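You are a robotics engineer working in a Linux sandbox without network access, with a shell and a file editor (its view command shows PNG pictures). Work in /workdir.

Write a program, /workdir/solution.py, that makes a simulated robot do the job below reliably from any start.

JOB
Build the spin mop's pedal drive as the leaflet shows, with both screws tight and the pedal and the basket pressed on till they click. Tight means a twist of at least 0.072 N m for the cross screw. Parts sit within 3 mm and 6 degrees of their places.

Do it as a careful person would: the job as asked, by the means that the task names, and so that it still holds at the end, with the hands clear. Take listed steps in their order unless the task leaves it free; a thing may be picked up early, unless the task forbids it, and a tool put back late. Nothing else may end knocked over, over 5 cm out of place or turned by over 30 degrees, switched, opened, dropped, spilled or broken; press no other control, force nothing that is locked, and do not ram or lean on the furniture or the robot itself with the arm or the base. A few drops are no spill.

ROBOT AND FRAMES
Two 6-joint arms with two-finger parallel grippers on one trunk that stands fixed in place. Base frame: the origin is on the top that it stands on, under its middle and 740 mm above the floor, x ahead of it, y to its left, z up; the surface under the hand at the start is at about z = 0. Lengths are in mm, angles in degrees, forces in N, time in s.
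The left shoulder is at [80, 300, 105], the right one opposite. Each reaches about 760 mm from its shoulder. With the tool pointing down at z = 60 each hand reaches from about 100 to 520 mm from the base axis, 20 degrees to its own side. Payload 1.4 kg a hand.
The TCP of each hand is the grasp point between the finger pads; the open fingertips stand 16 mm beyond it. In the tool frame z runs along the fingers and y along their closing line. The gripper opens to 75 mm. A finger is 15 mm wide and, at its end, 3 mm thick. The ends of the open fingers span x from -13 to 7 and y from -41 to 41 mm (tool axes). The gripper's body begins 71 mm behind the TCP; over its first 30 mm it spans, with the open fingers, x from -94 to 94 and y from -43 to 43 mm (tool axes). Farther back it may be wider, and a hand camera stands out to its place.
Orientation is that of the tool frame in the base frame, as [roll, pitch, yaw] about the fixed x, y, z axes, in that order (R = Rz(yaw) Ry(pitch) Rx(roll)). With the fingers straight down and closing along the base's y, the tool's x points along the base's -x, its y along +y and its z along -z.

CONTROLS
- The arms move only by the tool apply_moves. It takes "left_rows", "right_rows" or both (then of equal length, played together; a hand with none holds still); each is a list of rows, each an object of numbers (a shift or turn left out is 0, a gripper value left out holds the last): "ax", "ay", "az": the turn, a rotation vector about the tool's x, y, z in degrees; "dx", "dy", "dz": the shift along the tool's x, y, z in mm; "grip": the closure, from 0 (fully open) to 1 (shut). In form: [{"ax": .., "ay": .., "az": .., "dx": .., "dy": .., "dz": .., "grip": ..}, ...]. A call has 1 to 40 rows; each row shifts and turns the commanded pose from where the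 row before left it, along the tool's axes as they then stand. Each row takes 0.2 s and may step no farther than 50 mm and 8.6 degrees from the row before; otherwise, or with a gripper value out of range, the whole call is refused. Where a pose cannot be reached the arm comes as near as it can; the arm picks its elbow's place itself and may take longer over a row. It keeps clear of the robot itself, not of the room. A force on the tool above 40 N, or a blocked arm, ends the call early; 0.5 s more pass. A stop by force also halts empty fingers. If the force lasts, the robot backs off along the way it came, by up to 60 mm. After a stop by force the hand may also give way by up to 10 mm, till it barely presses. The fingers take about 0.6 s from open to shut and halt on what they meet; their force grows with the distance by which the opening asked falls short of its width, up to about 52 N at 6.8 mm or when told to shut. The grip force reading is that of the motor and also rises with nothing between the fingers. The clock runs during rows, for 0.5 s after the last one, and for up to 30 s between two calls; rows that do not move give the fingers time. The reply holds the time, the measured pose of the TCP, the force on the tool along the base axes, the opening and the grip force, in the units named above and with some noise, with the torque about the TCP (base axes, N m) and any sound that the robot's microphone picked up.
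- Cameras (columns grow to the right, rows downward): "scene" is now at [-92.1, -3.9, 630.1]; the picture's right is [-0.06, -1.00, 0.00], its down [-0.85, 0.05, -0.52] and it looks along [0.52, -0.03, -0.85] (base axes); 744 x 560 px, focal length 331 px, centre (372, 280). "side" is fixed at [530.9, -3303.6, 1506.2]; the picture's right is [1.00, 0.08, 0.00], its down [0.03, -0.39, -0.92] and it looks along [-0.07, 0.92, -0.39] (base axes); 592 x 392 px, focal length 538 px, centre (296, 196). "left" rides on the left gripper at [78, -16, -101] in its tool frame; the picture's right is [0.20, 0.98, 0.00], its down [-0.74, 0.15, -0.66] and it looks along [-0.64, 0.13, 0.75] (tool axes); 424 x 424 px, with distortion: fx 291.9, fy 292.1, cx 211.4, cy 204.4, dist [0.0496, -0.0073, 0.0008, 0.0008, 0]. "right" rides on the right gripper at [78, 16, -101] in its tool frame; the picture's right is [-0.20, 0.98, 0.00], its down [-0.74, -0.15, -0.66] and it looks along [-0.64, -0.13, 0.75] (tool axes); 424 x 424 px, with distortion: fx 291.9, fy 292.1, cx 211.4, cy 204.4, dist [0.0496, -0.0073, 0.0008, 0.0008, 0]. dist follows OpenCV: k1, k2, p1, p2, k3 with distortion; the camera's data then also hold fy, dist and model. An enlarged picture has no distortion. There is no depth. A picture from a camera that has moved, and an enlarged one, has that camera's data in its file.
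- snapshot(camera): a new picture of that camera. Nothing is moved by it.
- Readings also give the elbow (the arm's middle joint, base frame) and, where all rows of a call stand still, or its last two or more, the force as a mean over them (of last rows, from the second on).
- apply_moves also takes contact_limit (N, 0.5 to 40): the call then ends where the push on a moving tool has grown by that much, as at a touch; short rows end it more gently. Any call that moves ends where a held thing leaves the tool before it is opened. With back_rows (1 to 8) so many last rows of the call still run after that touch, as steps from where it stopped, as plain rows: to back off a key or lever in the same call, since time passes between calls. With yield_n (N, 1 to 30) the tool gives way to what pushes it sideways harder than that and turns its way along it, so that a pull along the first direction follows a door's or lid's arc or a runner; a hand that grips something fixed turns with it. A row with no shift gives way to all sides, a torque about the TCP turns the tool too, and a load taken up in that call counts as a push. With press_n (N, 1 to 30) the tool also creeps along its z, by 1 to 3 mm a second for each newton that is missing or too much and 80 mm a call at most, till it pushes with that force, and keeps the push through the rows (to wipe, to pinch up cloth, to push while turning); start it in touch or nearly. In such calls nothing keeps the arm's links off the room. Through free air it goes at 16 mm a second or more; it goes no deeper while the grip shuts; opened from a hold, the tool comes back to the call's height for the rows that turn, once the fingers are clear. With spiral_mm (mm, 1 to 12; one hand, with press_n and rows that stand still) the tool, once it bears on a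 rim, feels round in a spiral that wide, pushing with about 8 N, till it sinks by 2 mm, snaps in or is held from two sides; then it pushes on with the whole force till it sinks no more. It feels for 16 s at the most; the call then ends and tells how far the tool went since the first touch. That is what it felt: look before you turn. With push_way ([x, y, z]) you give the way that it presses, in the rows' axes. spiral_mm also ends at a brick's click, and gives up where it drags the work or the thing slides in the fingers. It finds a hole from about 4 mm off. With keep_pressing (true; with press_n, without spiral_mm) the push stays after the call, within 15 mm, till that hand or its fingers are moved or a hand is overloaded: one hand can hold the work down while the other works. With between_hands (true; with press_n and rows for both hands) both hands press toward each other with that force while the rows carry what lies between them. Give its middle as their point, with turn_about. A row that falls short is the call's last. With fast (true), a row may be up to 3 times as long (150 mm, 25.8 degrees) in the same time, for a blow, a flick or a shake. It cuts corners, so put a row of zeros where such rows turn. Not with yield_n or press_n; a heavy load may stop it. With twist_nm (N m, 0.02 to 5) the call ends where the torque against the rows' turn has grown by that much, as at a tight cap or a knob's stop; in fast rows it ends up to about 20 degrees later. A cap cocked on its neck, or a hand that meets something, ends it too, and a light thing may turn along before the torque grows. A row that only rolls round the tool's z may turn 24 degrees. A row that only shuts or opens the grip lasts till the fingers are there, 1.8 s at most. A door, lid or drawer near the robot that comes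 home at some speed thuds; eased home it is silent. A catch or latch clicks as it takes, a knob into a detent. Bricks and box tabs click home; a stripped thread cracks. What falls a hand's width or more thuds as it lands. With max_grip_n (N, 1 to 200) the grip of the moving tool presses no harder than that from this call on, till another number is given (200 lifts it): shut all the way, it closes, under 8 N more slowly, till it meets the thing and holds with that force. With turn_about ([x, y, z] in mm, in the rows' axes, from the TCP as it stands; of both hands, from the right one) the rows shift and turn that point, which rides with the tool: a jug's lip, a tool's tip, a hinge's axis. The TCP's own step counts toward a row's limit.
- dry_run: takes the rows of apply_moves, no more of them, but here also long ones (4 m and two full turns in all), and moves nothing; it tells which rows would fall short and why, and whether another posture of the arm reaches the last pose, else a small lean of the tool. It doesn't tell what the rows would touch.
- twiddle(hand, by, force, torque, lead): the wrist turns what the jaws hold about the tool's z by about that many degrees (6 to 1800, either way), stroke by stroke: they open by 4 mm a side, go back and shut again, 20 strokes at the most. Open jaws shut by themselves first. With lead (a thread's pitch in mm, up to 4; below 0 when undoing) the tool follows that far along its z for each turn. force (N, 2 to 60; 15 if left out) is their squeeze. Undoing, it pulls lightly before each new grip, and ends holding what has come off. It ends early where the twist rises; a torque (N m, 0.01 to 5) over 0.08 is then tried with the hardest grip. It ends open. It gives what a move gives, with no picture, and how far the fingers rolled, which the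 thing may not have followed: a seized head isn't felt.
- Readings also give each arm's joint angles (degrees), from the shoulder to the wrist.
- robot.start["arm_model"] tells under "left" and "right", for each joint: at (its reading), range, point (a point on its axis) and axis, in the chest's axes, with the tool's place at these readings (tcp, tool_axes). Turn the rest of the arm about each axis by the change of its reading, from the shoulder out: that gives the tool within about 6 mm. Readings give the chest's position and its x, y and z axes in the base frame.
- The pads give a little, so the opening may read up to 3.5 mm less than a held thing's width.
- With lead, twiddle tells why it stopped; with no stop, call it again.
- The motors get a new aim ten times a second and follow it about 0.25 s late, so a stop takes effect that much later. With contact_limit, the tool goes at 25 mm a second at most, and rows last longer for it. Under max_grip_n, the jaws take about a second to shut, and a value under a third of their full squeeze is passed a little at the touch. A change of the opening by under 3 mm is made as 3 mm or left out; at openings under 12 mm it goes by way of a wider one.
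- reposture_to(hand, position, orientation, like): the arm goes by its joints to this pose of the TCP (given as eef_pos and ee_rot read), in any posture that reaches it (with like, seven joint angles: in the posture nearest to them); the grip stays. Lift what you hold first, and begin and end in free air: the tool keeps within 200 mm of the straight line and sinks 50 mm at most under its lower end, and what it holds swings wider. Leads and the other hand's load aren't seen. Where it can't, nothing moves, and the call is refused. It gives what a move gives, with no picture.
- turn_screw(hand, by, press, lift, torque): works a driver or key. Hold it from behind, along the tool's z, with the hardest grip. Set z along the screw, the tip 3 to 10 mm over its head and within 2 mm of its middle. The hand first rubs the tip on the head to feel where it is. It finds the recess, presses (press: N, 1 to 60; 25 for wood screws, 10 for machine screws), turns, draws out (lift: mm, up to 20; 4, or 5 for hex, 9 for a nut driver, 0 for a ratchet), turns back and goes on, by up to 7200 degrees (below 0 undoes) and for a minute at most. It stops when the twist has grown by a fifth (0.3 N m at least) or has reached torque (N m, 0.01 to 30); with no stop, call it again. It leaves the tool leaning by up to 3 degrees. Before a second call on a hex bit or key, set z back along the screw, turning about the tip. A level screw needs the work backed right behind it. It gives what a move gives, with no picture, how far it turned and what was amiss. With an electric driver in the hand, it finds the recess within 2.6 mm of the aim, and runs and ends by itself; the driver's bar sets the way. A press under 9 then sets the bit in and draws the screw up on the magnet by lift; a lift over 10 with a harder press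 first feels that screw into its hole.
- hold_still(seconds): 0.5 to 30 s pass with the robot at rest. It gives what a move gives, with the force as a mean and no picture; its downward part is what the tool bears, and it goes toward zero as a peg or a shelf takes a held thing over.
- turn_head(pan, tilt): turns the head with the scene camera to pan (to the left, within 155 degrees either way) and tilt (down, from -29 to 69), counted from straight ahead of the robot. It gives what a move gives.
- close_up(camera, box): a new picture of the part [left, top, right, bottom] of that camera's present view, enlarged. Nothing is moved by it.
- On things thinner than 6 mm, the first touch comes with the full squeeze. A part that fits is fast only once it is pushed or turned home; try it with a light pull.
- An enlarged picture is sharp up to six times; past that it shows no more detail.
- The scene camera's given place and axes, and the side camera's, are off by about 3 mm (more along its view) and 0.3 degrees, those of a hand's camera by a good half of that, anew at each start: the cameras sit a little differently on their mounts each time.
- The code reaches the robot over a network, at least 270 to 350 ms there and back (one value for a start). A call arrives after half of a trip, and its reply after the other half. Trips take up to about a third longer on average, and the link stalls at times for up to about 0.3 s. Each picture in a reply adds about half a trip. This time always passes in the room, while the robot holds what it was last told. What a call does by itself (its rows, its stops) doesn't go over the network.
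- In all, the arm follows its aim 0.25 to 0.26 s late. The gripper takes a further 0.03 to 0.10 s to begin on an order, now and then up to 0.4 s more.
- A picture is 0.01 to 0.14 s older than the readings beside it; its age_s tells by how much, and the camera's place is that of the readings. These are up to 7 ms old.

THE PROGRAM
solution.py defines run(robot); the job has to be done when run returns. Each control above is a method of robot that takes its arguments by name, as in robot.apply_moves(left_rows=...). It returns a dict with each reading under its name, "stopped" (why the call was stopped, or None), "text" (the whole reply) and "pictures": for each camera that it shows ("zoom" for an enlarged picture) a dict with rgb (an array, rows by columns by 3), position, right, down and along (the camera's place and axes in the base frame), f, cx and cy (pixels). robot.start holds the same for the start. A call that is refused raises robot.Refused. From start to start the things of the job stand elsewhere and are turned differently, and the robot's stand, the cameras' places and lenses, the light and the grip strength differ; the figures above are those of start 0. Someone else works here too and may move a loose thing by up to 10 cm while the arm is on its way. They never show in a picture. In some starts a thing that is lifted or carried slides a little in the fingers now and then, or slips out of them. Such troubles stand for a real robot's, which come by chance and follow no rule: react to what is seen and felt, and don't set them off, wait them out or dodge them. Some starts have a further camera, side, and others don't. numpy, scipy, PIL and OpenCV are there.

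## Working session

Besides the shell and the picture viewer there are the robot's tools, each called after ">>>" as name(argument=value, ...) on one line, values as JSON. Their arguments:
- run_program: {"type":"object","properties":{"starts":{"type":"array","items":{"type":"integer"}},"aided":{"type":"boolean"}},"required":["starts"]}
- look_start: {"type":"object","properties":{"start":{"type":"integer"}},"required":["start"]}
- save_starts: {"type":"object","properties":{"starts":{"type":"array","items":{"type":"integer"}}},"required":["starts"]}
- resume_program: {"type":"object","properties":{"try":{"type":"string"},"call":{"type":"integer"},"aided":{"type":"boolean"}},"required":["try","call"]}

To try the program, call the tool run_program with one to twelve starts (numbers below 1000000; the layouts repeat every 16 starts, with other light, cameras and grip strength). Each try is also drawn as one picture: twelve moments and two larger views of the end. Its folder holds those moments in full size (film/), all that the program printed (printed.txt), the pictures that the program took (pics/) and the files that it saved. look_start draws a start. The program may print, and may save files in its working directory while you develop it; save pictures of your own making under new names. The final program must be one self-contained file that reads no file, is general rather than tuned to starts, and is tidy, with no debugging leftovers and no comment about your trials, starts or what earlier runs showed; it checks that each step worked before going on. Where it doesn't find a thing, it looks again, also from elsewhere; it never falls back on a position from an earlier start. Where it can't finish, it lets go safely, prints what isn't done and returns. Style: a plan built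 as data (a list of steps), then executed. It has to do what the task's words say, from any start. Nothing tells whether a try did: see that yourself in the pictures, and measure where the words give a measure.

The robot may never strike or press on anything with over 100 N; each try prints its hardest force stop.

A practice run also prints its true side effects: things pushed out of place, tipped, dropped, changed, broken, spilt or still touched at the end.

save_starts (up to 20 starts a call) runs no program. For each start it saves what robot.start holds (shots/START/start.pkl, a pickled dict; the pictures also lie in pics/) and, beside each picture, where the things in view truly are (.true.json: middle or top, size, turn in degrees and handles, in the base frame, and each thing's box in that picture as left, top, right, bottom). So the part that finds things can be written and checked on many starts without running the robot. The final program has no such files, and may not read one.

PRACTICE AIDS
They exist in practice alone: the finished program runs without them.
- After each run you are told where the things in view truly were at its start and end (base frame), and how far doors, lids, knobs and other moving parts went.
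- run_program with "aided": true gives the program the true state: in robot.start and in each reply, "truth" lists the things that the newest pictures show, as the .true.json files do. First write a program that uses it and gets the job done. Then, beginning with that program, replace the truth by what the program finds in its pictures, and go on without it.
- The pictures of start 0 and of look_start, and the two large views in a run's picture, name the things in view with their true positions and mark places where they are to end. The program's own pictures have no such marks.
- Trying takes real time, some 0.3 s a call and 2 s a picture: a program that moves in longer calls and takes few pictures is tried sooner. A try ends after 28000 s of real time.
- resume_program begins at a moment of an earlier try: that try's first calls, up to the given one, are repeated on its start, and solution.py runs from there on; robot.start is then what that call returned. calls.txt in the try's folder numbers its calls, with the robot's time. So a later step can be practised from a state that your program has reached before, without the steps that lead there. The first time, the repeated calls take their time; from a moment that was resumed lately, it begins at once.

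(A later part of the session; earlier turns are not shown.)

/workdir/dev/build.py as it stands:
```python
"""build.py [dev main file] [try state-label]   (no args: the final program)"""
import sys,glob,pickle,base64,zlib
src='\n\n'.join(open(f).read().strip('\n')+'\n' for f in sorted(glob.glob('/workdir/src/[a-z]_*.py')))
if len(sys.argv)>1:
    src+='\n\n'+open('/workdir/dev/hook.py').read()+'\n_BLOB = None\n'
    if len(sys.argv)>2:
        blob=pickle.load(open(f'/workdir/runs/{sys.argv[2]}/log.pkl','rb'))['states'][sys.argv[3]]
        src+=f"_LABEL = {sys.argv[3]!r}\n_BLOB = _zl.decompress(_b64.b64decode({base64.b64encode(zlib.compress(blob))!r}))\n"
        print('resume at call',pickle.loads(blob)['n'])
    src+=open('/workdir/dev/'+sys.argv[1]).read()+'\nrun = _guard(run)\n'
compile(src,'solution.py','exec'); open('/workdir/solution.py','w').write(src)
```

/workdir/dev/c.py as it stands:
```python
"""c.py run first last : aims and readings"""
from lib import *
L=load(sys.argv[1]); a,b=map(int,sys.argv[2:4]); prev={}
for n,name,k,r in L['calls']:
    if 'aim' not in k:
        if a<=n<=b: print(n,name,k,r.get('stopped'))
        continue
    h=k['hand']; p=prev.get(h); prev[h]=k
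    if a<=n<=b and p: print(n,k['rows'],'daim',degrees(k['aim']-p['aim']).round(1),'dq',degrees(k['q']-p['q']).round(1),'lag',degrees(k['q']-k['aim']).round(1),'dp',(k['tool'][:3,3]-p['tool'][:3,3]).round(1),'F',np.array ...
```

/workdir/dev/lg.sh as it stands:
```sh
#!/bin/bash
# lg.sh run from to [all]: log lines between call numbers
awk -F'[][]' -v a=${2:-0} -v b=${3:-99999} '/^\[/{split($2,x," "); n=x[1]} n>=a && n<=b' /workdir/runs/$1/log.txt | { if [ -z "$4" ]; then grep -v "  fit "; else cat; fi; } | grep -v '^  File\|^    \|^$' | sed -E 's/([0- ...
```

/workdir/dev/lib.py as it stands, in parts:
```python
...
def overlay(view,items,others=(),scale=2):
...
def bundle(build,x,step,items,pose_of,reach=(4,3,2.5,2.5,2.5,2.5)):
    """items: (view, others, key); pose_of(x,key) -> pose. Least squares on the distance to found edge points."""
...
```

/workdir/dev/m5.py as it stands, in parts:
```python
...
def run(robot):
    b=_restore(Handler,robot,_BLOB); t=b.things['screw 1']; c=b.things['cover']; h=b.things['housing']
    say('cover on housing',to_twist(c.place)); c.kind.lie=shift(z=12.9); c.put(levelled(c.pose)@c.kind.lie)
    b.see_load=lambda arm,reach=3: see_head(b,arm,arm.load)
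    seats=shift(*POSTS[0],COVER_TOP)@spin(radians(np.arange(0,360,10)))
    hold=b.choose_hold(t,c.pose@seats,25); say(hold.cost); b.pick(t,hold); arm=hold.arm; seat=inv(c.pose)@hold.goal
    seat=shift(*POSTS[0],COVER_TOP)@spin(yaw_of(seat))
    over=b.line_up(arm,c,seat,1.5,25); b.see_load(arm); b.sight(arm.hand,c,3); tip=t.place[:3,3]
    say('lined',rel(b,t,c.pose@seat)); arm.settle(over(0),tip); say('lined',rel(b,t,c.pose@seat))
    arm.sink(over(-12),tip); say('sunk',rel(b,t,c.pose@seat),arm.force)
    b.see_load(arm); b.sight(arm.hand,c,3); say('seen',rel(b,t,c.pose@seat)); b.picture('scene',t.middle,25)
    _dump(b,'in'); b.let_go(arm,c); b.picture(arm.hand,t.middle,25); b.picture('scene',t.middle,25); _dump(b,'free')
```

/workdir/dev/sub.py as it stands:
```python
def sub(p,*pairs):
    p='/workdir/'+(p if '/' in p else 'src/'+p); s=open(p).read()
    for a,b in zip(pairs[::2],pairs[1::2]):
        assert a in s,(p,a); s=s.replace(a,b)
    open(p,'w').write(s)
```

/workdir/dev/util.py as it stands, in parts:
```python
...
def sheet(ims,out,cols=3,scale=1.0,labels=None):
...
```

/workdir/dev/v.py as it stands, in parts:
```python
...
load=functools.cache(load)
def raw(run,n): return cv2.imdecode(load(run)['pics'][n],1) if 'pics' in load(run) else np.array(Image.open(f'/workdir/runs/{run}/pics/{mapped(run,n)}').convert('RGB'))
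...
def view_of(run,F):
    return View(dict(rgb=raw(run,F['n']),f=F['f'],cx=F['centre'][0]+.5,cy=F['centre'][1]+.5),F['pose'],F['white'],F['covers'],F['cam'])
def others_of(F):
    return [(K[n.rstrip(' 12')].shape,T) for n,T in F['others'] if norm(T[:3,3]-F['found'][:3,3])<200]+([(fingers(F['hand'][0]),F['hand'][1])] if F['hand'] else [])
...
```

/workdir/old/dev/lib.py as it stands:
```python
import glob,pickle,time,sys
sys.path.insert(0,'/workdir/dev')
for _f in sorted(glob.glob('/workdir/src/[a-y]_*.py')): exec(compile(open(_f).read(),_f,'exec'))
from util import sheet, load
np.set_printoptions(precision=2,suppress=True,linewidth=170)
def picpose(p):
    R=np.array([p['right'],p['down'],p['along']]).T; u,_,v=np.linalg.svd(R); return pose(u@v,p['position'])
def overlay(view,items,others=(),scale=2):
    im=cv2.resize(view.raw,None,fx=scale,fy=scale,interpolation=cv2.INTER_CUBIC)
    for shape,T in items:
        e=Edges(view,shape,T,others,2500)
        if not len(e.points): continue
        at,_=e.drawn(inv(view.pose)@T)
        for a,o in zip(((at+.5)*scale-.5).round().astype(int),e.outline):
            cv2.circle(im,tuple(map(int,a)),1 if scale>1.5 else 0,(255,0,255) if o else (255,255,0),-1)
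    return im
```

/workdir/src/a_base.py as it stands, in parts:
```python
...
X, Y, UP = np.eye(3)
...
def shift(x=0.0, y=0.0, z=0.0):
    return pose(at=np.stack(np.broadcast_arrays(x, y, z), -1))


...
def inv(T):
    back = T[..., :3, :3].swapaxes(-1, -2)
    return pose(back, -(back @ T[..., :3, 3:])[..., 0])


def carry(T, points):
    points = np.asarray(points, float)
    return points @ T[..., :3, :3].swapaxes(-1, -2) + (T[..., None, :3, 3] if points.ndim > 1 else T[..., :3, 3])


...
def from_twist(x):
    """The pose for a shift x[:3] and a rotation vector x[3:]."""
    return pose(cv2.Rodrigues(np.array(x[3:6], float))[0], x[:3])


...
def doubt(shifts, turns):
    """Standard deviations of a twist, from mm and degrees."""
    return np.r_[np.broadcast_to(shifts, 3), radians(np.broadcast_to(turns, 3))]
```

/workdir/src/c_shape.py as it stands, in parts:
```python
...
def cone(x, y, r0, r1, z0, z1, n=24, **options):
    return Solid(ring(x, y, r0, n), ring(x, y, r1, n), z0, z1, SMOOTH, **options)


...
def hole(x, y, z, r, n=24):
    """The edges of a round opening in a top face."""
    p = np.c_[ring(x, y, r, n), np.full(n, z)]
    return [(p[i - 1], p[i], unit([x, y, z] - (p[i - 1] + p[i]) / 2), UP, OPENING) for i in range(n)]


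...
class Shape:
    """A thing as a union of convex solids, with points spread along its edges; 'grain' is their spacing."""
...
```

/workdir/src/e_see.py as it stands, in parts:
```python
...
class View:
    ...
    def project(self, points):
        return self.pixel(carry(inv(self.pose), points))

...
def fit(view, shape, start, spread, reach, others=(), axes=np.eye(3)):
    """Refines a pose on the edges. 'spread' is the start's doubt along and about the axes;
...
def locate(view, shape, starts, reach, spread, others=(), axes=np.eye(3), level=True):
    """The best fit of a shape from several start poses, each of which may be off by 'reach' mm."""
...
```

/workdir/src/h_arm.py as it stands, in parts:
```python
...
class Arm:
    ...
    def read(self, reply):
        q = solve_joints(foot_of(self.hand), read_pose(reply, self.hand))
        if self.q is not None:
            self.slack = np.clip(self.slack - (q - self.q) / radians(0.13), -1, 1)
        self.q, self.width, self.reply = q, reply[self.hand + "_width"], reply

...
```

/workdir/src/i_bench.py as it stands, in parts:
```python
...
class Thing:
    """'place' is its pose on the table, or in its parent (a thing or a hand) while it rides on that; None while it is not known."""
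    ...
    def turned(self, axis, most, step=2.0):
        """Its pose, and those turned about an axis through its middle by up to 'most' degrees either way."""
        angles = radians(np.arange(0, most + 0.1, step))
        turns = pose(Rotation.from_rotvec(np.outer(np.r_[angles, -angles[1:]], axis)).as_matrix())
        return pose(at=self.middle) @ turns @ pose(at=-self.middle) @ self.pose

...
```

>>> resume_program(try="016_start16", call=302, aided=true)

```text
start 16: the program ran to its end; ended at 437 s after 44 calls; force stops 0; side effects: wj md screw0 is still touched; picture: runs/017_start16/film.png
truly, at the start (base frame, mm): gear housing middle [406.0, -62.0, 18.0], turned -104.0 degrees; toothed bar middle [83.0, 128.0, 10.0], turned 140.0 degrees; return spring middle [401.0, 127.0, 12.0], turned 106.0 degrees; yellow gear middle [336.0, -227.0, 15.0], turned -73.0 degrees; red spindle middle [394.0, -335.0, 32.0], turned -108.0 degrees; white gear middle [275.0, 192.0, 15.0], turned 54.0 degrees; gear cover middle [410.0, 322.0, 19.0], turned 103.0 degrees; spin basket middle [543.0, -256.0, 31.0], turned 88.0 degrees; pedal middle [361.0, -454.0, 8.0], turned -17.0 degrees; screw block middle [249.0, -336.0, 6.0], turned -90.0 degrees; spring rest middle [401.0, 126.0, 5.0], turned -74.0 degrees; leaflet middle [615.0, 150.0, 133.0], turned -90.0 degrees; cross screwdriver middle [200.0, -60.0, 15.0], turned -121.0 degrees
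truly, at the end (base frame, mm): gear housing middle [406.0, -63.0, 18.0], turned -105.0 degrees; toothed bar middle [404.0, -10.0, 15.0], turned -105.0 degrees; gear cover middle [435.0, -71.0, 32.0], turned -105.0 degrees; cross screw middle [486.0, -8.0, 44.0], turned 119.0 degrees; spin basket middle [543.0, -256.0, 31.0], turned 88.0 degrees; pedal middle [361.0, -454.0, 8.0], turned -17.0 degrees; spring rest middle [400.0, 128.0, 5.0], turned -75.0 degrees; leaflet middle [615.0, 150.0, 133.0], turned -90.0 degrees; cross screwdriver middle [200.0, -60.0, 15.0], turned -121.0 degrees; screw block middle [249.0, -336.0, 6.0], turned -90.0 degrees
AttributeError: Can't get local object 'run.<locals>.<lambda>'
```

```bash
cd /workdir/dev; ./lg.sh 017_start16 0 999 all; python - <<'EOF'
from sub import sub
sub('dev/m5.py',"b.see_load=lambda arm,reach=3:","Handler.see_load=lambda b,arm,reach=3:")
EOF
python build.py m5.py 016_start16 'screw 1'; head -3 ../runs/017_start16/calls.txt; tail -2 ../runs/017_start16/calls.txt | cut -c1-200
```

```text
[302 0s] cover on housing [ 0.38 1.39 12.94 0.01 0. 0. ]
[302 0s] 13.36
[305 387s] fit right screw 1 0.67/0.70 sh1.00 d [-1.4 -2.3 1.2] r [1.7 0.6 2.7]
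[305 387s] fit right screw 1 0.60/0.65 sh1.00 d [ 0. 0.2 -0.2] r [1.8 0.4 0.8]
[307 391s] fit right screw 1 0.87/0.84 sh1.00 d [-9.1 4.5 4.1] r [-2. 1.6 5. ]
[309 394s] fit right screw 1 0.95/0.85 sh1.00 d [-6.7 3.5 3. ] r [-0.9 1.1 0.1]
[326 412s] pick short 0.76 calls 10 7 miss [ 1.4 -0.33 -2.07]
[327 414s] closed 7.6 41.3 miss [ 1.72 -0.13 -1.95]
[329 415s] head 0.50 [ 0.46 -0.78 0.37]
[331 423s] head 0.42 [ 0.28 -0.39 0.16]
[332 423s] fit right cover 1.00/0.97 sh0.40 d [-1.7 0.3 1.8] r [ 0.3 -2. -0. ]
[334 426s] fit right cover 1.00/0.97 sh0.40 d [0.8 0.9 0.2] r [ 0.1 -1.2 0.1]
[338 430s] head 0.44 [ 0.2 -0.07 0.18]
[339 430s] fit right cover 1.00/0.97 sh0.39 d [ 0. -0. -0.5] r [ 0.3 -1.2 0.1]
[339 430s] lined [-0.2 0.1 1.6 0. -1.2 -0.1]
[339 430s] lined [-0.2 0.1 1.6 0. -1.2 -0.1]
[343 435s] sunk [ 1.5 0. -6.7 -0.5 -1.9 -0.1] [-4.7 -4.4 3.2]
[344 435s] head 0.52 [-0.1 0.13 0.02]
[345 435s] fit right cover 1.00/0.97 sh0.37 d [ 0.3 -1. -0.4] r [ 0.3 -0.9 -0.2]
[345 435s] seen [ 0.3 0.6 -6.8 -0.6 -1.8 0.1]
[346 435s] Traceback (most recent call last):
AttributeError: Can't get local object 'run.<locals>.<lambda>'
[346 435s] cpu 1.80
resume at call 302
1 0.2 s close_up
2 0.7 s close_up
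3 1.2 s close_up
345 436.1 s close_up
346 436.9 s close_up
```

>>> resume_program(try="016_start16", call=302, aided=true)

```text
start 16: the program ran to its end; ended at 450 s after 56 calls; force stops 0; side effects: none; picture: runs/018_start16/film.png
truly, at the start (base frame, mm): gear housing middle [406.0, -62.0, 18.0], turned -104.0 degrees; toothed bar middle [83.0, 128.0, 10.0], turned 140.0 degrees; return spring middle [401.0, 127.0, 12.0], turned 106.0 degrees; yellow gear middle [336.0, -227.0, 15.0], turned -73.0 degrees; red spindle middle [394.0, -335.0, 32.0], turned -108.0 degrees; white gear middle [275.0, 192.0, 15.0], turned 54.0 degrees; gear cover middle [410.0, 322.0, 19.0], turned 103.0 degrees; spin basket middle [543.0, -256.0, 31.0], turned 88.0 degrees; pedal middle [361.0, -454.0, 8.0], turned -17.0 degrees; screw block middle [249.0, -336.0, 6.0], turned -90.0 degrees; spring rest middle [401.0, 126.0, 5.0], turned -74.0 degrees; leaflet middle [615.0, 150.0, 133.0], turned -90.0 degrees; cross screwdriver middle [200.0, -60.0, 15.0], turned -121.0 degrees
truly, at the end (base frame, mm): gear housing middle [406.0, -63.0, 18.0], turned -104.0 degrees; toothed bar middle [403.0, -10.0, 15.0], turned -104.0 degrees; red spindle middle [422.0, -128.0, 37.0], turned -69.0 degrees; gear cover middle [435.0, -71.0, 32.0], turned -104.0 degrees; spin basket middle [543.0, -256.0, 31.0], turned 88.0 degrees; pedal middle [361.0, -454.0, 8.0], turned -17.0 degrees; spring rest middle [400.0, 128.0, 5.0], turned -75.0 degrees; leaflet middle [615.0, 150.0, 133.0], turned -90.0 degrees; cross screwdriver middle [200.0, -60.0, 15.0], turned -121.0 degrees; screw block middle [249.0, -336.0, 6.0], turned -90.0 degrees
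```

```bash
cd /workdir/dev; ./lg.sh 018_start16 339 999 all; python - <<'EOF'
from v import *
L=load('018_start16'); ns=sorted(L['pics']); print(ns)
sheet([raw('018_start16',n)[:,:] if raw('018_start16',n).shape[1]<500 else raw('018_start16',n)[68:492,160:584] for n in ns[-5:]],'a.png',3,1,ns[-5:])
for n,T in L['truth'][-4:]: print(n,[t for t in T if t['name']=='cross screw'])
EOF
```

```text
[341 434s] head 0.54 [-1.61 1.03 -1.2 ]
[342 434s] fit right cover 1.00/0.96 sh0.39 d [0. 0.6 0.5] r [ 0.4 -1.1 0.1]
[342 434s] lined [-1.7 -0.3 10.9 1. -1.1 -0.2]
[344 437s] lined [-0.1 0.9 9.1 1.6 -1.8 -0.3]
[349 442s] sunk [ -0.2 -2.9 -11.6 -0.7 -1.7 -0.2] [-1.6 -1.4 1. ]
[350 442s] head 0.0 [ 0.63 -3.05 0.01]
[351 442s] fit right cover 1.00/0.97 sh0.37 d [ 0.1 0.1 -0.5] r [ 0.3 -1. 0. ]
[351 442s] seen [ -0.3 -2.9 -11.4 -0.8 -1.6 -0.2]
[352 442s] === STATE in
[358 449s] === STATE free
[358 449s] cpu 1.53
[305, 307, 309, 328, 330, 331, 333, 341, 342, 350, 351, 352, 357, 358]
351 []
352 []
357 []
358 []
```

View /workdir/pics/a.png

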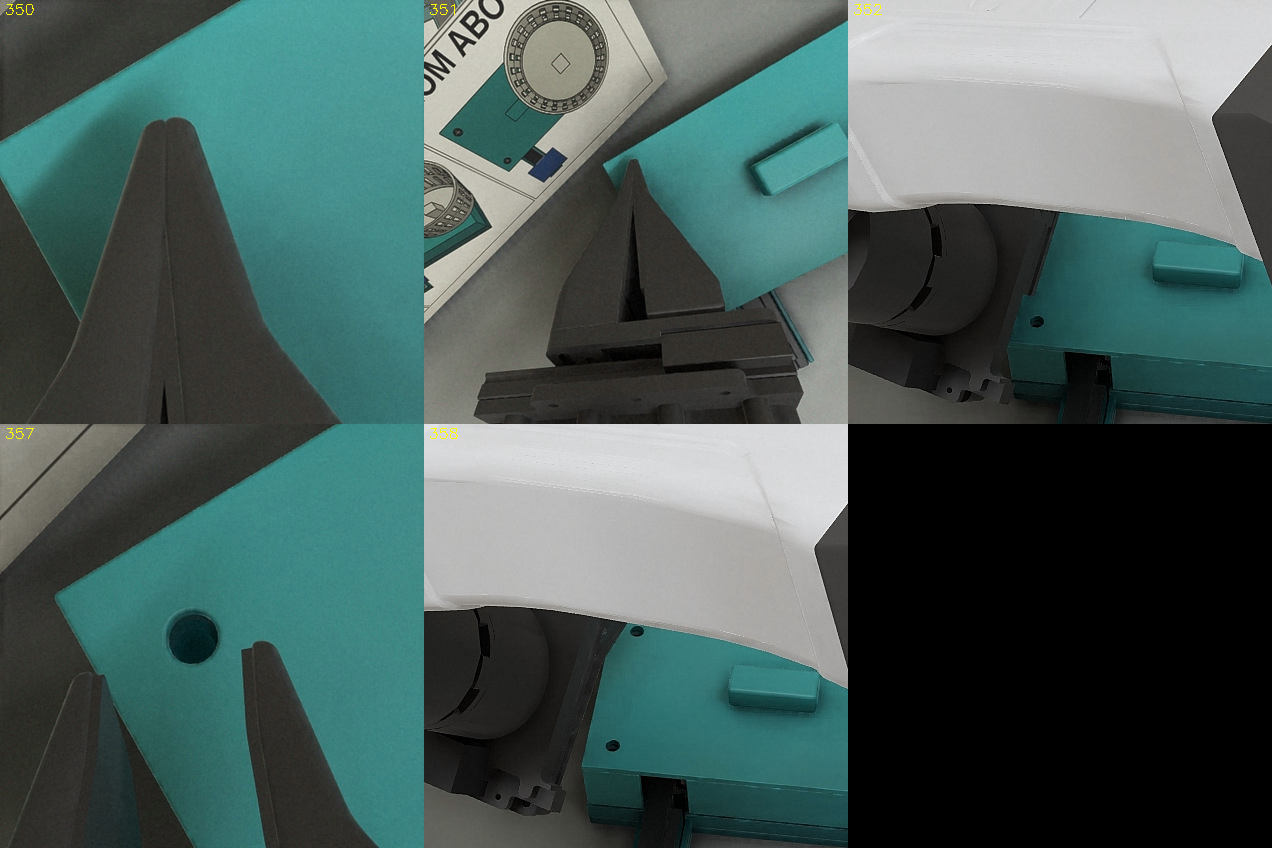

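```bash
cd /workdir/dev; ./lg.sh 018_start16 300 333 all; python c.py 018_start16 306 329; python v.py 018_start16 307 309 r328
```

```text
[302 0s] cover on housing [ 0.38 1.39 12.94 0.01 0. 0. ]
[302 0s] 13.36
[305 387s] fit right screw 1 0.76/0.74 sh1.00 d [-2. -2.2 4.6] r [-0. 2.7 4.4]
[305 387s] fit right screw 1 0.59/0.61 sh1.00 d [-0.9 -0.6 1.6] r [ 0.7 0.5 -1.1]
[307 391s] fit right screw 1 0.85/0.84 sh1.00 d [-9.9 4.5 4. ] r [-1.9 1.7 4.3]
[309 394s] fit right screw 1 0.72/0.58 sh0.94 d [ 1. 0.8 -0.6] r [-0.6 0.2 -1.5]
[309 394s] fit right screw 1 0.95/0.84 sh0.94 d [-7.9 3.2 3.4] r [-0.4 1. 1.4]
[325 411s] pick short 0.29 calls 10 6 miss [ 1.07 1.65 -1.22]
[326 413s] closed 0.0 20.0 miss [ 0.93 2.15 -1.43]
[328 415s] head 0.10 [ 1.6 -2.8 0.87]
[330 423s] head 0.0 [-2.19 0.25 -1.81]
[331 423s] fit right cover 1.00/0.97 sh0.41 d [-1.3 1. 1.4] r [ 0.2 -2. -0.1]
[333 426s] fit right cover 1.00/0.98 sh0.41 d [ 0.4 -0.1 0.2] r [-0. -1.3 0.2]
306 12 daim [ 61.1  -2.4   3.4  11.4 -46.2 -55.3] dq [ 62.4  -2.2   3.1  12.  -45.3 -56.3] lag [ 1.3 -0.4 -0.5  0.9  0.5 -1. ] dp [-48.2  27.3  -5.2] F [-2.  1.  1.] w 19.8
308 6 daim [-11.5  -9.   10.6 -20.2   1.1  19.5] dq [-11.9  -8.4  10.7 -20.1   1.2  19.3] lag [ 0.9  0.2 -0.4  1.   0.6 -1.2] dp [ 28.7  -0.1 -26.3] F [-2.  2.  1.] w 19.8
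310 1 daim [ 0.9  0.3 -0.7  0.9 -0.6 -1.1] dq [ 0.4 -0.2 -0.   0.3 -0.5 -0.4] lag [ 0.5 -0.3  0.3  0.3  0.7 -0.5] dp [ 0.8 -0.6  0.9] F [ 2. -2. -1.] w 19.8
311 1 daim [ 0.4 -0.2 -0.   0.3 -0.3 -0.4] dq [ 0.7 -0.2 -0.   0.4 -0.7 -0.8] lag [ 0.8 -0.3  0.3  0.4  0.3 -0.9] dp [-0.3  0.2  1. ] F [ 2. -0. -0.] w 19.8
312 1 daim [ 0.7 -0.2 -0.  -0.3 -0.7 -0.8] dq [ 0.3  0.   0.  -0.1 -0.4 -0.3] lag [ 0.4 -0.1  0.3  0.7  0.6 -0.4] dp [0.4 0.5 0.4] F [ 0. -2.  0.] w 19.8
313 1 daim [ 0.3  0.   0.   0.6 -0.4 -0.3] dq [ 0.7 -0.   0.1  0.3 -0.7 -0.7] lag [ 0.8 -0.1  0.4  0.4  0.3 -0.7] dp [-0.2 -0.1  0.4] F [ 1. -1. -0.] w 19.8
314 1 daim [ 0.7 -0.   0.1 -0.4 -0.6 -0.7] dq [ 0.4  0.2 -0.  -0.1 -0.5 -0.5] lag [ 0.5  0.1  0.3  0.6  0.4 -0.5] dp [0.5 0.8 0.3] F [ 2. -2. -1.] w 19.8
315 1 daim [ 0.4  0.2 -0.   0.6 -0.4 -0.5] dq [ 0.8  0.   0.1  0.3 -0.7 -0.8] lag [ 0.8 -0.1  0.4  0.4  0.1 -0.8] dp [-0.3  0.   0.3] F [ 0. -2. -1.] w 19.8
316 1 daim [ 0.8  0.   0.1  0.3 -0.6 -0.8] dq [ 1.2  0.3  0.1  0.5 -0.7 -1.5] lag [ 1.3  0.2  0.4  0.5  0.  -1.6] dp [-1.4  0.3 -0.5] F [ 1. -1. -0.] w 19.8
317 1 daim [ 1.2  0.3  0.1  0.5 -1.  -1.5] dq [ 0.2 -0.1 -0.   0.1 -0.6 -0.2] lag [ 0.2 -0.2  0.3  0.2  0.5 -0.2] dp [ 1.1 -0.4  0.9] F [ 2. -1. -0.] w 19.8
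318 1 daim [ 0.2 -0.1 -0.   0.1 -0.2 -0.2] dq [ 0.1 -0.1 -0.   0.3  0.1 -0.1] lag [ 0.2 -0.2  0.3  0.4  0.8 -0.1] dp [-0.7 -0.6 -0. ] F [-1. -4. -2.] w 19.8
319 1 daim [ 0.1 -0.1 -0.  -0.7 -0.2 -0.1] dq [ 0.5  0.4 -0.  -0.4 -0.6 -0.8] lag [ 0.6  0.3  0.3  0.6  0.4 -0.8] dp [0.9 2.  0.3] F [ 1.  1. -0.] w 19.8
320 1 daim [ 0.5  1.9 -0.   0.5  0.3 -0.8] dq [ 0.6  1.9 -0.   0.1 -0.3 -0.7] lag [ 0.6  0.2  0.3  0.1 -0.2 -0.7] dp [-1.2 -1.  -4. ] F [ 1. -2. -0.] w 19.8
321 1 daim [0.  1.3 0.  0.  0.  0. ] dq [ 0.1  1.5  0.   0.1 -0.  -0.5] lag [ 0.8  0.3  0.3  0.3 -0.2 -1.2] dp [-0.8 -1.6 -3.4] F [-0. -1.  2.] w 19.8
322 1 daim [0.  1.4 0.  0.  0.  0. ] dq [-0.1  1.4 -0.1 -0.3  0.2  0.6] lag [ 0.7  0.4  0.2 -0.1 -0.1 -0.7] dp [-0.5 -0.6 -3. ] F [ 1. -3.  1.] w 19.8
323 1 daim [0.  1.4 0.  0.  0.  0. ] dq [-0.1  1.2  0.  -0.1 -0.1 -0.2] lag [ 0.6  0.2  0.2 -0.1 -0.2 -0.9] dp [-0.1 -1.4 -2.5] F [-1. -0.  1.] w 19.8
324 1 daim [0.  1.4 0.  0.  0.  0. ] dq [-0.1  1.1 -0.1  0.1 -0.   0.3] lag [ 0.5 -0.   0.1  0.  -0.2 -0.6] dp [-0.4 -2.1 -2.3] F [-1.  0. -0.] w 19.8
325 1 daim [0.  0.8 0.  0.  0.  0. ] dq [-0.1  1.  -0.1 -0.   0.   0.1] lag [ 0.3  0.3  0.1 -0.  -0.2 -0.5] dp [-0.2 -1.6 -2.1] F [-1. -2.  2.] w 19.4
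326 1 daim [0. 0. 0. 0. 0. 0.] dq [ 0.3 -0.2  0.  -0.1 -0.  -0.3] lag [ 0.7  0.1  0.1 -0.1 -0.2 -0.7] dp [0.1 0.5 0.3] F [ 1. -1. -0.] w 0.0
327 4 daim [-0.  -2.8 -5.5  7.6 -0.3  0. ] dq [-0.2 -2.7 -4.9  7.7  0.   0.3] lag [ 0.5  0.2  0.7 -0.1  0.1 -0.4] dp [-0.6 -0.5 25.7] F [ 0.  0. -2.] w 0.0
329 33 daim [ -22.8   86.2 -106.1   18.5    4.2  184.2] dq [ -22.9   84.1 -104.6   17.9    4.7  184.4] lag [ 0.4 -1.9  2.2 -0.7  0.6 -0.3] dp [319.6 183.7  56.7] F [-3. -3. -1.] w 0.0
```

View /workdir/pics/a.png

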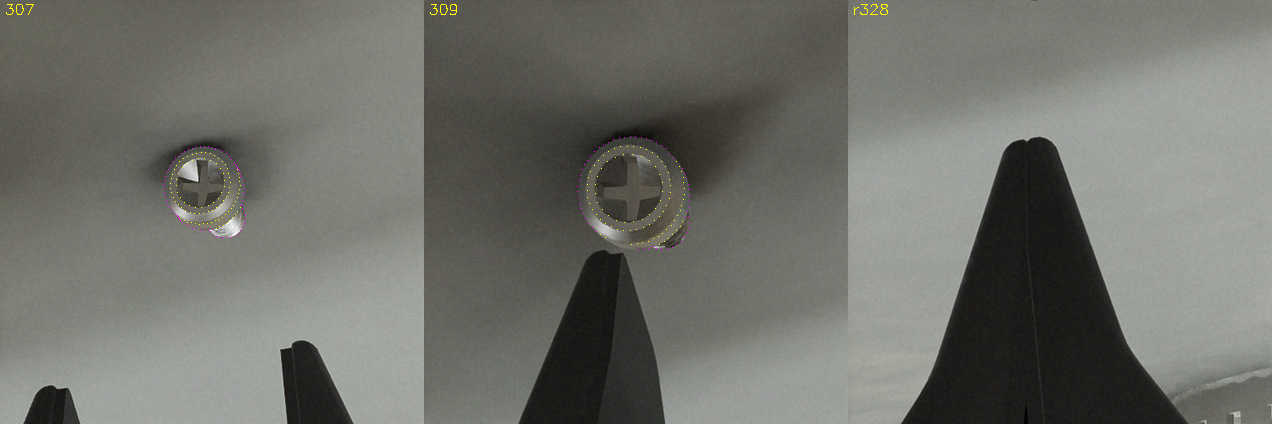

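```bash
cd /workdir/dev; cat > t20.py <<'EOF'
from v import *
def scr(x,base=None):
    R,R2,c,rr,r,zh=x[:6]
    return Shape([cone(0, 0, 1.6, r, 0, 0.8, 16), cone(0, 0, r, r, 0.8, 14+zh, 16), cone(0, 0, R, R, 14+zh, 18-c, 20), cone(0, 0, R, R2, 18-c, 18, 20)], None, 0.5, hole(0, 0, 18, rr))
items=[]
for run,ns in (('016_start16',(305,307,309,353)),('017_start16',(305,307,309)),('018_start16',(305,307,309))):
    for n in ns:
        F=[F for F in load(run)['fits'] if F['n']==n and 'screw' in F['name']][-1]; v=view_of(run,F); items.append((v,others_of(F)[-1:],len(items),F['found'],F['starts'][0]))
x=np.array([4.36,3.4,.95,2.75,2.45,0]); S=scr(x)
P=[fit(v,S,T,doubt(2,3),.5,o).pose for v,o,k,T,_ in items]
X=np.r_[x,np.zeros(6*len(P))]; step=np.r_[1e-4,.3,.3,.3,.2,.3,np.tile([2,2,2,.05,.05,1e-4],len(P))]
po=lambda X,k:P[k]@from_twist(X[6+6*k:12+6*k])
X=bundle(scr,X,step,[i[:3] for i in items],po,(4,3,2.5)); print(X[:6]); S=scr(X); ims=[]
for v,o,k,T,T0 in items:
    f=fit(v,S,po(X,k),doubt(2,3),.2,o); c=inv(v.pose); d=norm(carry(c@f.pose,[0,0,18])); d0=norm(carry(c@T0,[0,0,18]))
    print(k,round(f.merit,2),round(d,1),round(d0,1),round(d0/d,3),carry(f.pose,[0,0,18]))
    if k in(0,3,8,9):
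        p=v.project(carry(f.pose,[0,0,14])); im=overlay(v,[(S,f.pose)],o,2); i,j=np.clip((2*p).astype(int)-200,0,448); ims.append(im[j:j+400,i:i+400])
sheet(ims,'a.png',4,1)
L=load('018_start16'); print([degrees(k['q']).round() for n,_,k,_ in L['calls'] if n==310])
EOF
python t20.py
```

```text
[ 4.36  3.51  1.09  2.79  2.43 -0.26]
0 0.65 174.8 171.6 0.982 [ 172.54 -195.47    4.04]
1 0.91 177.5 189.9 1.07 [ 161.23 -189.44    8.63]
2 0.66 146.0 147.6 1.011 [ 166.29 -191.15    5.36]
3 0.65 176.2 175.8 0.998 [484.33  -3.29  49.13]
4 0.69 174.2 172.2 0.989 [ 171.02 -195.24    4.36]
5 0.88 178.0 187.8 1.055 [ 162.6  -190.65    8.59]
6 0.95 142.5 149.8 1.051 [ 162.84 -190.35    7.71]
7 0.55 166.7 167.7 1.006 [ 169.09 -195.8    10.72]
8 0.88 177.7 188.0 1.058 [ 162.63 -190.91    8.59]
9 0.9 143.3 151.3 1.056 [ 162.87 -190.08    7.48]
[array([ 66., -35.,  63., -36., -37., -77.])]
```

View /workdir/pics/a.png

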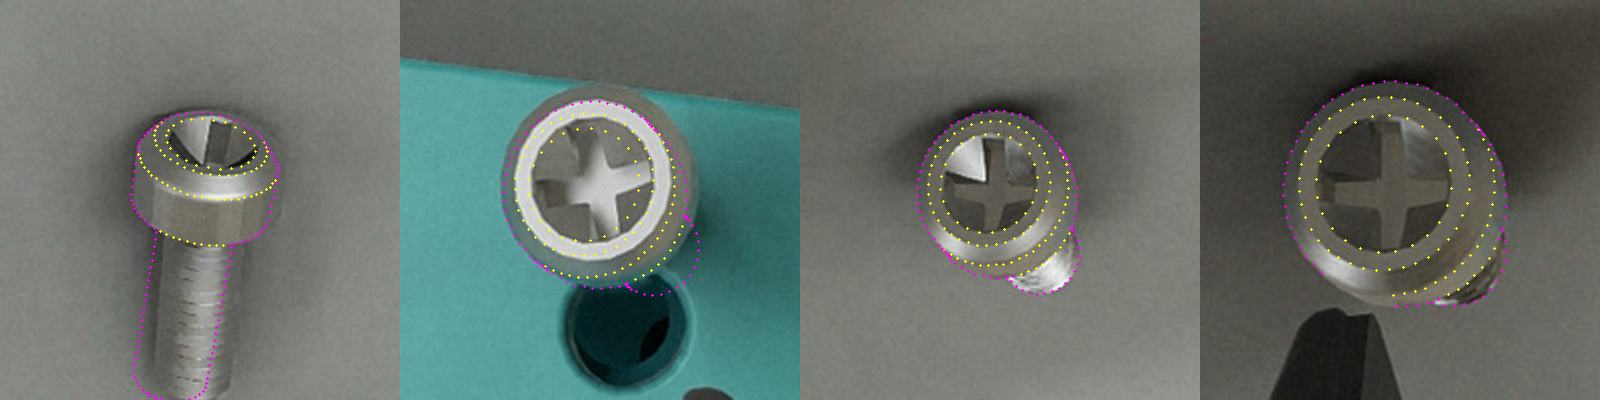

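```bash
cd /workdir/dev; python - <<'EOF'
s=open('t20.py').read()
s=s.replace("x=np.array([4.36,3.4,.95,2.75,2.45,0])","x=np.array([4.65,3.74,1.1,2.97,2.5,-.3])")
s=s.replace("P=[fit(v,S,T,doubt(2,3),.5,o).pose for v,o,k,T,_ in items]","""up=lambda k,T0:shift(488,-2,38) if k==3 else T0
P=[locate(v,S,[T for T in Thing('s',K['screw'],up(k,T0)).turned(UP,6)],5,doubt([2,2,.5],2),o).pose for v,o,k,T,T0 in items]""")
s=s.replace("c=inv(v.pose); d=norm(carry(c@f.pose,[0,0,18])); d0=norm(carry(c@T0,[0,0,18]))","c=inv(v.pose); d=norm(carry(c@f.pose,[0,0,18])); d0=norm(carry(c@up(k,T0),[0,0,18]))")
open('t20.py','w').write(s)
EOF
python t20.py
```

```text
[ 4.65  3.76  0.99  2.98  2.3  -0.13]
0 0.69 174.9 171.6 0.982 [ 172.55 -195.25    3.94]
1 0.91 189.1 189.9 1.004 [ 170.79 -194.13    3.9 ]
2 0.95 150.4 147.6 0.981 [ 169.61 -193.79    3.82]
3 0.98 170.3 169.2 0.993 [485.46  -3.92  54.86]
4 0.74 170.3 172.2 1.011 [ 169.39 -194.85    7.8 ]
5 0.87 189.3 187.8 0.992 [ 171.75 -195.06    3.54]
6 0.94 151.9 149.8 0.986 [ 170.75 -193.83    3.96]
7 0.7 168.4 167.7 0.995 [ 169.78 -195.46    9.11]
8 0.89 189.2 188.0 0.994 [ 171.95 -195.19    3.43]
9 0.93 152.7 151.3 0.991 [ 170.79 -193.58    3.79]
[array([ 66., -35.,  63., -36., -37., -77.])]
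```

View /workdir/pics/a.png

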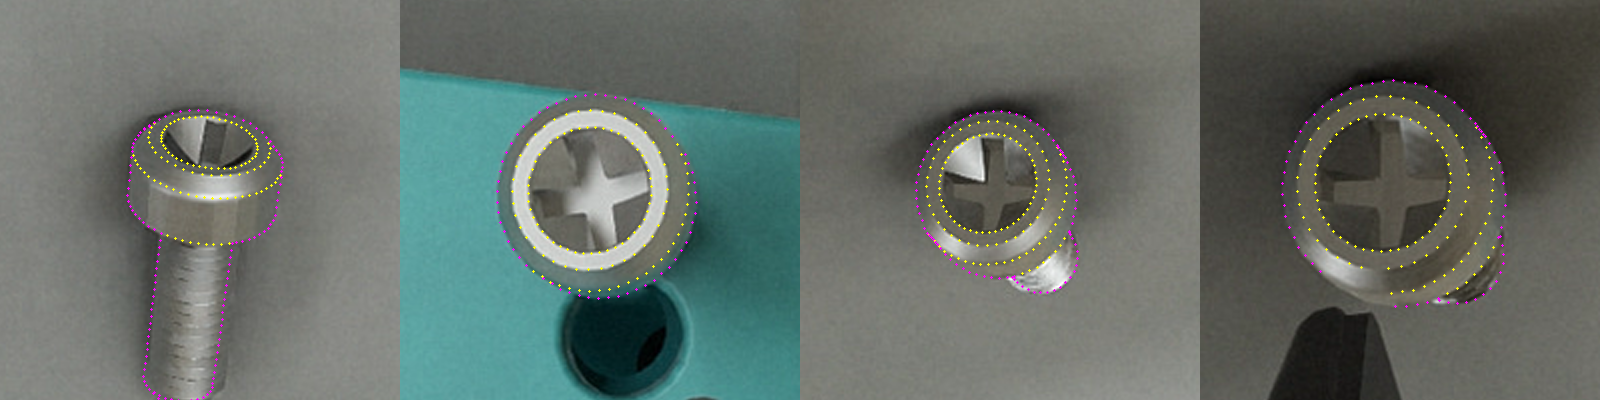

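```bash
cd /workdir && ls && wc -l src/*.py dev/*.py && cat src/a_base.py src/b_kin.py
```

```text
dev
k0.py
mont.py
old
pics
runs
shots
solution.py
src
start0
   112 src/a_base.py
    58 src/b_kin.py
   124 src/c_shape.py
   189 src/d_parts.py
   282 src/e_see.py
    94 src/f_body.py
   103 src/g_model.py
   135 src/h_arm.py
   264 src/i_bench.py
   126 src/j_move.py
   193 src/k_hand.py
    53 dev/ba.py
    14 dev/bp.py
    11 dev/build.py
     9 dev/c.py
    22 dev/cal.py
    30 dev/e1.py
    70 dev/e2.py
    50 dev/e3.py
    22 dev/e4.py
    23 dev/e5.py
    25 dev/e6.py
    23 dev/fr.py
    50 dev/geo.py
    73 dev/hook.py
    50 dev/kc.py
    35 dev/kc2.py
    51 dev/kin0.py
    51 dev/lib.py
    12 dev/m1.py
    32 dev/m2.py
    50 dev/m3.py
    20 dev/m4.py
    19 dev/m5.py
    50 dev/parts.py
    29 dev/parts2.py
    48 dev/parts3.py
    15 dev/s1.py
    15 dev/s2.py
    16 dev/s3.py
     5 dev/s4.py
    17 dev/s5.py
     4 dev/s6.py
     8 dev/s7.py
    13 dev/s8.py
    23 dev/simtest.py
     5 dev/sub.py
    13 dev/t1.py
    18 dev/t10.py
    39 dev/t11.py
     7 dev/t12.py
    19 dev/t13.py
    29 dev/t14.py
    19 dev/t15.py
    23 dev/t16.py
    12 dev/t17.py
     8 dev/t18.py
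     8 dev/t19.py
    15 dev/t2.py
    21 dev/t20.py
    28 dev/t3.py
    26 dev/t4.py
    12 dev/t5.py
     9 dev/t6.py
    11 dev/t7.py
    10 dev/t8.py
    15 dev/t9.py
     7 dev/tr.py
    13 dev/util.py
    26 dev/v.py
  3111 total
"""Builds the spin mop's pedal drive with two arms, a head camera and two hand cameras.

Things are found by fitting their edges in the pictures. The same fits calibrate the arms as the work goes on.
Lengths are in mm and angles in radians, unless a name or a comment says otherwise.
"""
from dataclasses import dataclass, field
from functools import cached_property
from itertools import count, product

import cv2
import numpy as np
from numpy import cos, degrees, pi, radians, sin
from numpy.linalg import norm
from scipy.ndimage import gaussian_filter1d
from scipy.spatial.transform import Rotation


class Trouble(Exception):
    """Something did not work out; the text says what."""


# ---------------------------------------------------------------- poses

X, Y, UP = np.eye(3)


def turn(axis, angle):
    """Rotation matrices about x, y or z (0, 1, 2), for one angle or an array of them."""
    R = np.zeros(np.shape(angle) + (3, 3))
    i, j = (axis + 1) % 3, (axis + 2) % 3
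    R[..., axis, axis] = 1
    R[..., i, i] = R[..., j, j] = cos(angle)
    R[..., j, i], R[..., i, j] = sin(angle), -sin(angle)
    return R


def pose(rot=np.eye(3), at=(0, 0, 0)):
    T = np.zeros(np.broadcast_shapes(np.shape(rot)[:-2], np.shape(at)[:-1]) + (4, 4))
    T[..., :3, :3], T[..., :3, 3], T[..., 3, 3] = rot, at, 1
    return T


def shift(x=0.0, y=0.0, z=0.0):
    return pose(at=np.stack(np.broadcast_arrays(x, y, z), -1))


def spin(angle, axis=2):
    return pose(turn(axis, angle))


def flat(x, y, yaw):
    return shift(x, y) @ spin(yaw)


def raised(T, height):
    return shift(z=height) @ T


def inv(T):
    back = T[..., :3, :3].swapaxes(-1, -2)
    return pose(back, -(back @ T[..., :3, 3:])[..., 0])


def carry(T, points):
    points = np.asarray(points, float)
    return points @ T[..., :3, :3].swapaxes(-1, -2) + (T[..., None, :3, 3] if points.ndim > 1 else T[..., :3, 3])


def unit(v):
    return v / (norm(v, axis=-1, keepdims=True) + 1e-12)


def wrap(angle, period=2 * pi):
    return (angle + period / 2) % period - period / 2


def yaw_of(T):
    return np.arctan2(T[..., 1, 0] - T[..., 0, 1], T[..., 0, 0] + T[..., 1, 1])


def lean_of(T):
    return np.arccos(np.clip(T[..., 2, 2], -1, 1))


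def levelled(T):
    return flat(T[0, 3], T[1, 3], yaw_of(T))


def from_twist(x):
    """The pose for a shift x[:3] and a rotation vector x[3:]."""
    return pose(cv2.Rodrigues(np.array(x[3:6], float))[0], x[:3])


def to_twist(T):
    return np.concatenate([T[..., :3, 3], Rotation.from_matrix(T[..., :3, :3]).as_rotvec()], -1)


def blend(A, B, share):
    return A @ from_twist(to_twist(inv(A) @ B) * share)


def adjoint(T):
    """Turns a twist in the frame T into the same twist in the frame that T is given in."""
    R = T[:3, :3]
    return np.block([[R, np.cross(T[:3, 3], R.T).T], [np.zeros((3, 3)), R]])


def doubt(shifts, turns):
    """Standard deviations of a twist, from mm and degrees."""
    return np.r_[np.broadcast_to(shifts, 3), radians(np.broadcast_to(turns, 3))]


# ---------------------------------------------------------------- the arms' kinematics
# Joints: base yaw, shoulder, elbow, wrist pitch, wrist swing, roll. All zero: upper arm up, forearm level, tool down.

SIDES = {"left": 1, "right": -1}
DOWN = np.diag([-1.0, 1.0, -1.0])
UPPER_ARM, FOREARM, WRIST_DROP = 264.0, np.array([245.0, 0.0, 60.0]), 74.0
WRIST_TO_TCP = np.array([-44.0, 0.0, -166.3])
LINKS = np.array([[0, 0, 105], [20, 0, 0], [0, 0, UPPER_ARM], FOREARM, [0, 0, -WRIST_DROP], [0, 0, 0]])
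AXES = (2, 1, 1, 1, 0, 2)
LOWEST, HIGHEST = radians([-148, -88, -88, -178, -88, -118]), radians([148, 118, 85, -2, 88, 118])


def foot_of(hand):
    return shift(60, 300 * SIDES[hand])


def chain(foot, q):
    """The frames of the six joints and of the tool, for one posture or an array of them."""
    frames = [foot]
    for j in range(6):
        frames.append(frames[-1] @ pose(turn(AXES[j], q[..., j]), LINKS[j]))
    return frames[1:] + [frames[-1] @ pose(DOWN, WRIST_TO_TCP)]


def solve_joints(foot, tool):
    """The elbow-up posture for tool poses; not a number where they are too far away."""
    local = inv(foot) @ tool
    R = local[..., :3, :3] @ DOWN
    wrist = local[..., :3, 3] - R @ WRIST_TO_TCP - LINKS[0]
    yaw = np.arctan2(wrist[..., 1], wrist[..., 0])
    M = turn(2, -yaw) @ R
    pitch = np.arctan2(M[..., 0, 2], M[..., 2, 2])
    out = np.hypot(wrist[..., 0], wrist[..., 1]) - LINKS[1, 0] + WRIST_DROP * sin(pitch)
    up = wrist[..., 2] + WRIST_DROP * cos(pitch)
    span = np.hypot(out, up)
    with np.errstate(invalid="ignore"):
        shoulder = np.arctan2(out, up) - np.arccos((UPPER_ARM ** 2 + span ** 2 - FOREARM @ FOREARM) / (2 * UPPER_ARM * span))
    elbow = wrap(np.arctan2(out - UPPER_ARM * sin(shoulder), up - UPPER_ARM * cos(shoulder))
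                 - np.arctan2(FOREARM[0], FOREARM[2]) - shoulder)
    return np.stack([yaw, shoulder, elbow, pitch - shoulder - elbow, -np.arcsin(M[..., 1, 2].clip(-1, 1)),
                     np.arctan2(M[..., 1, 0], M[..., 1, 1])], -1)


def leeway(q):
    """How far postures stay from the joints' ends and from a stretched elbow; below zero where they cannot be had."""
    margins = np.concatenate([q - LOWEST, HIGHEST - q, q[..., 2:3] + radians(66)], -1)
    return np.nan_to_num(margins.min(-1), nan=-1.0)


def read_pose(reply, hand):
    return pose(Rotation.from_euler("xyz", reply[hand + "_ee_rot"], degrees=True).as_matrix(), reply[hand + "_eef_pos"])


def picture_pose(picture):
    u, _, v = np.linalg.svd(np.array([picture["right"], picture["down"], picture["along"]], float).T)
    return pose(u @ v, picture["position"])
```

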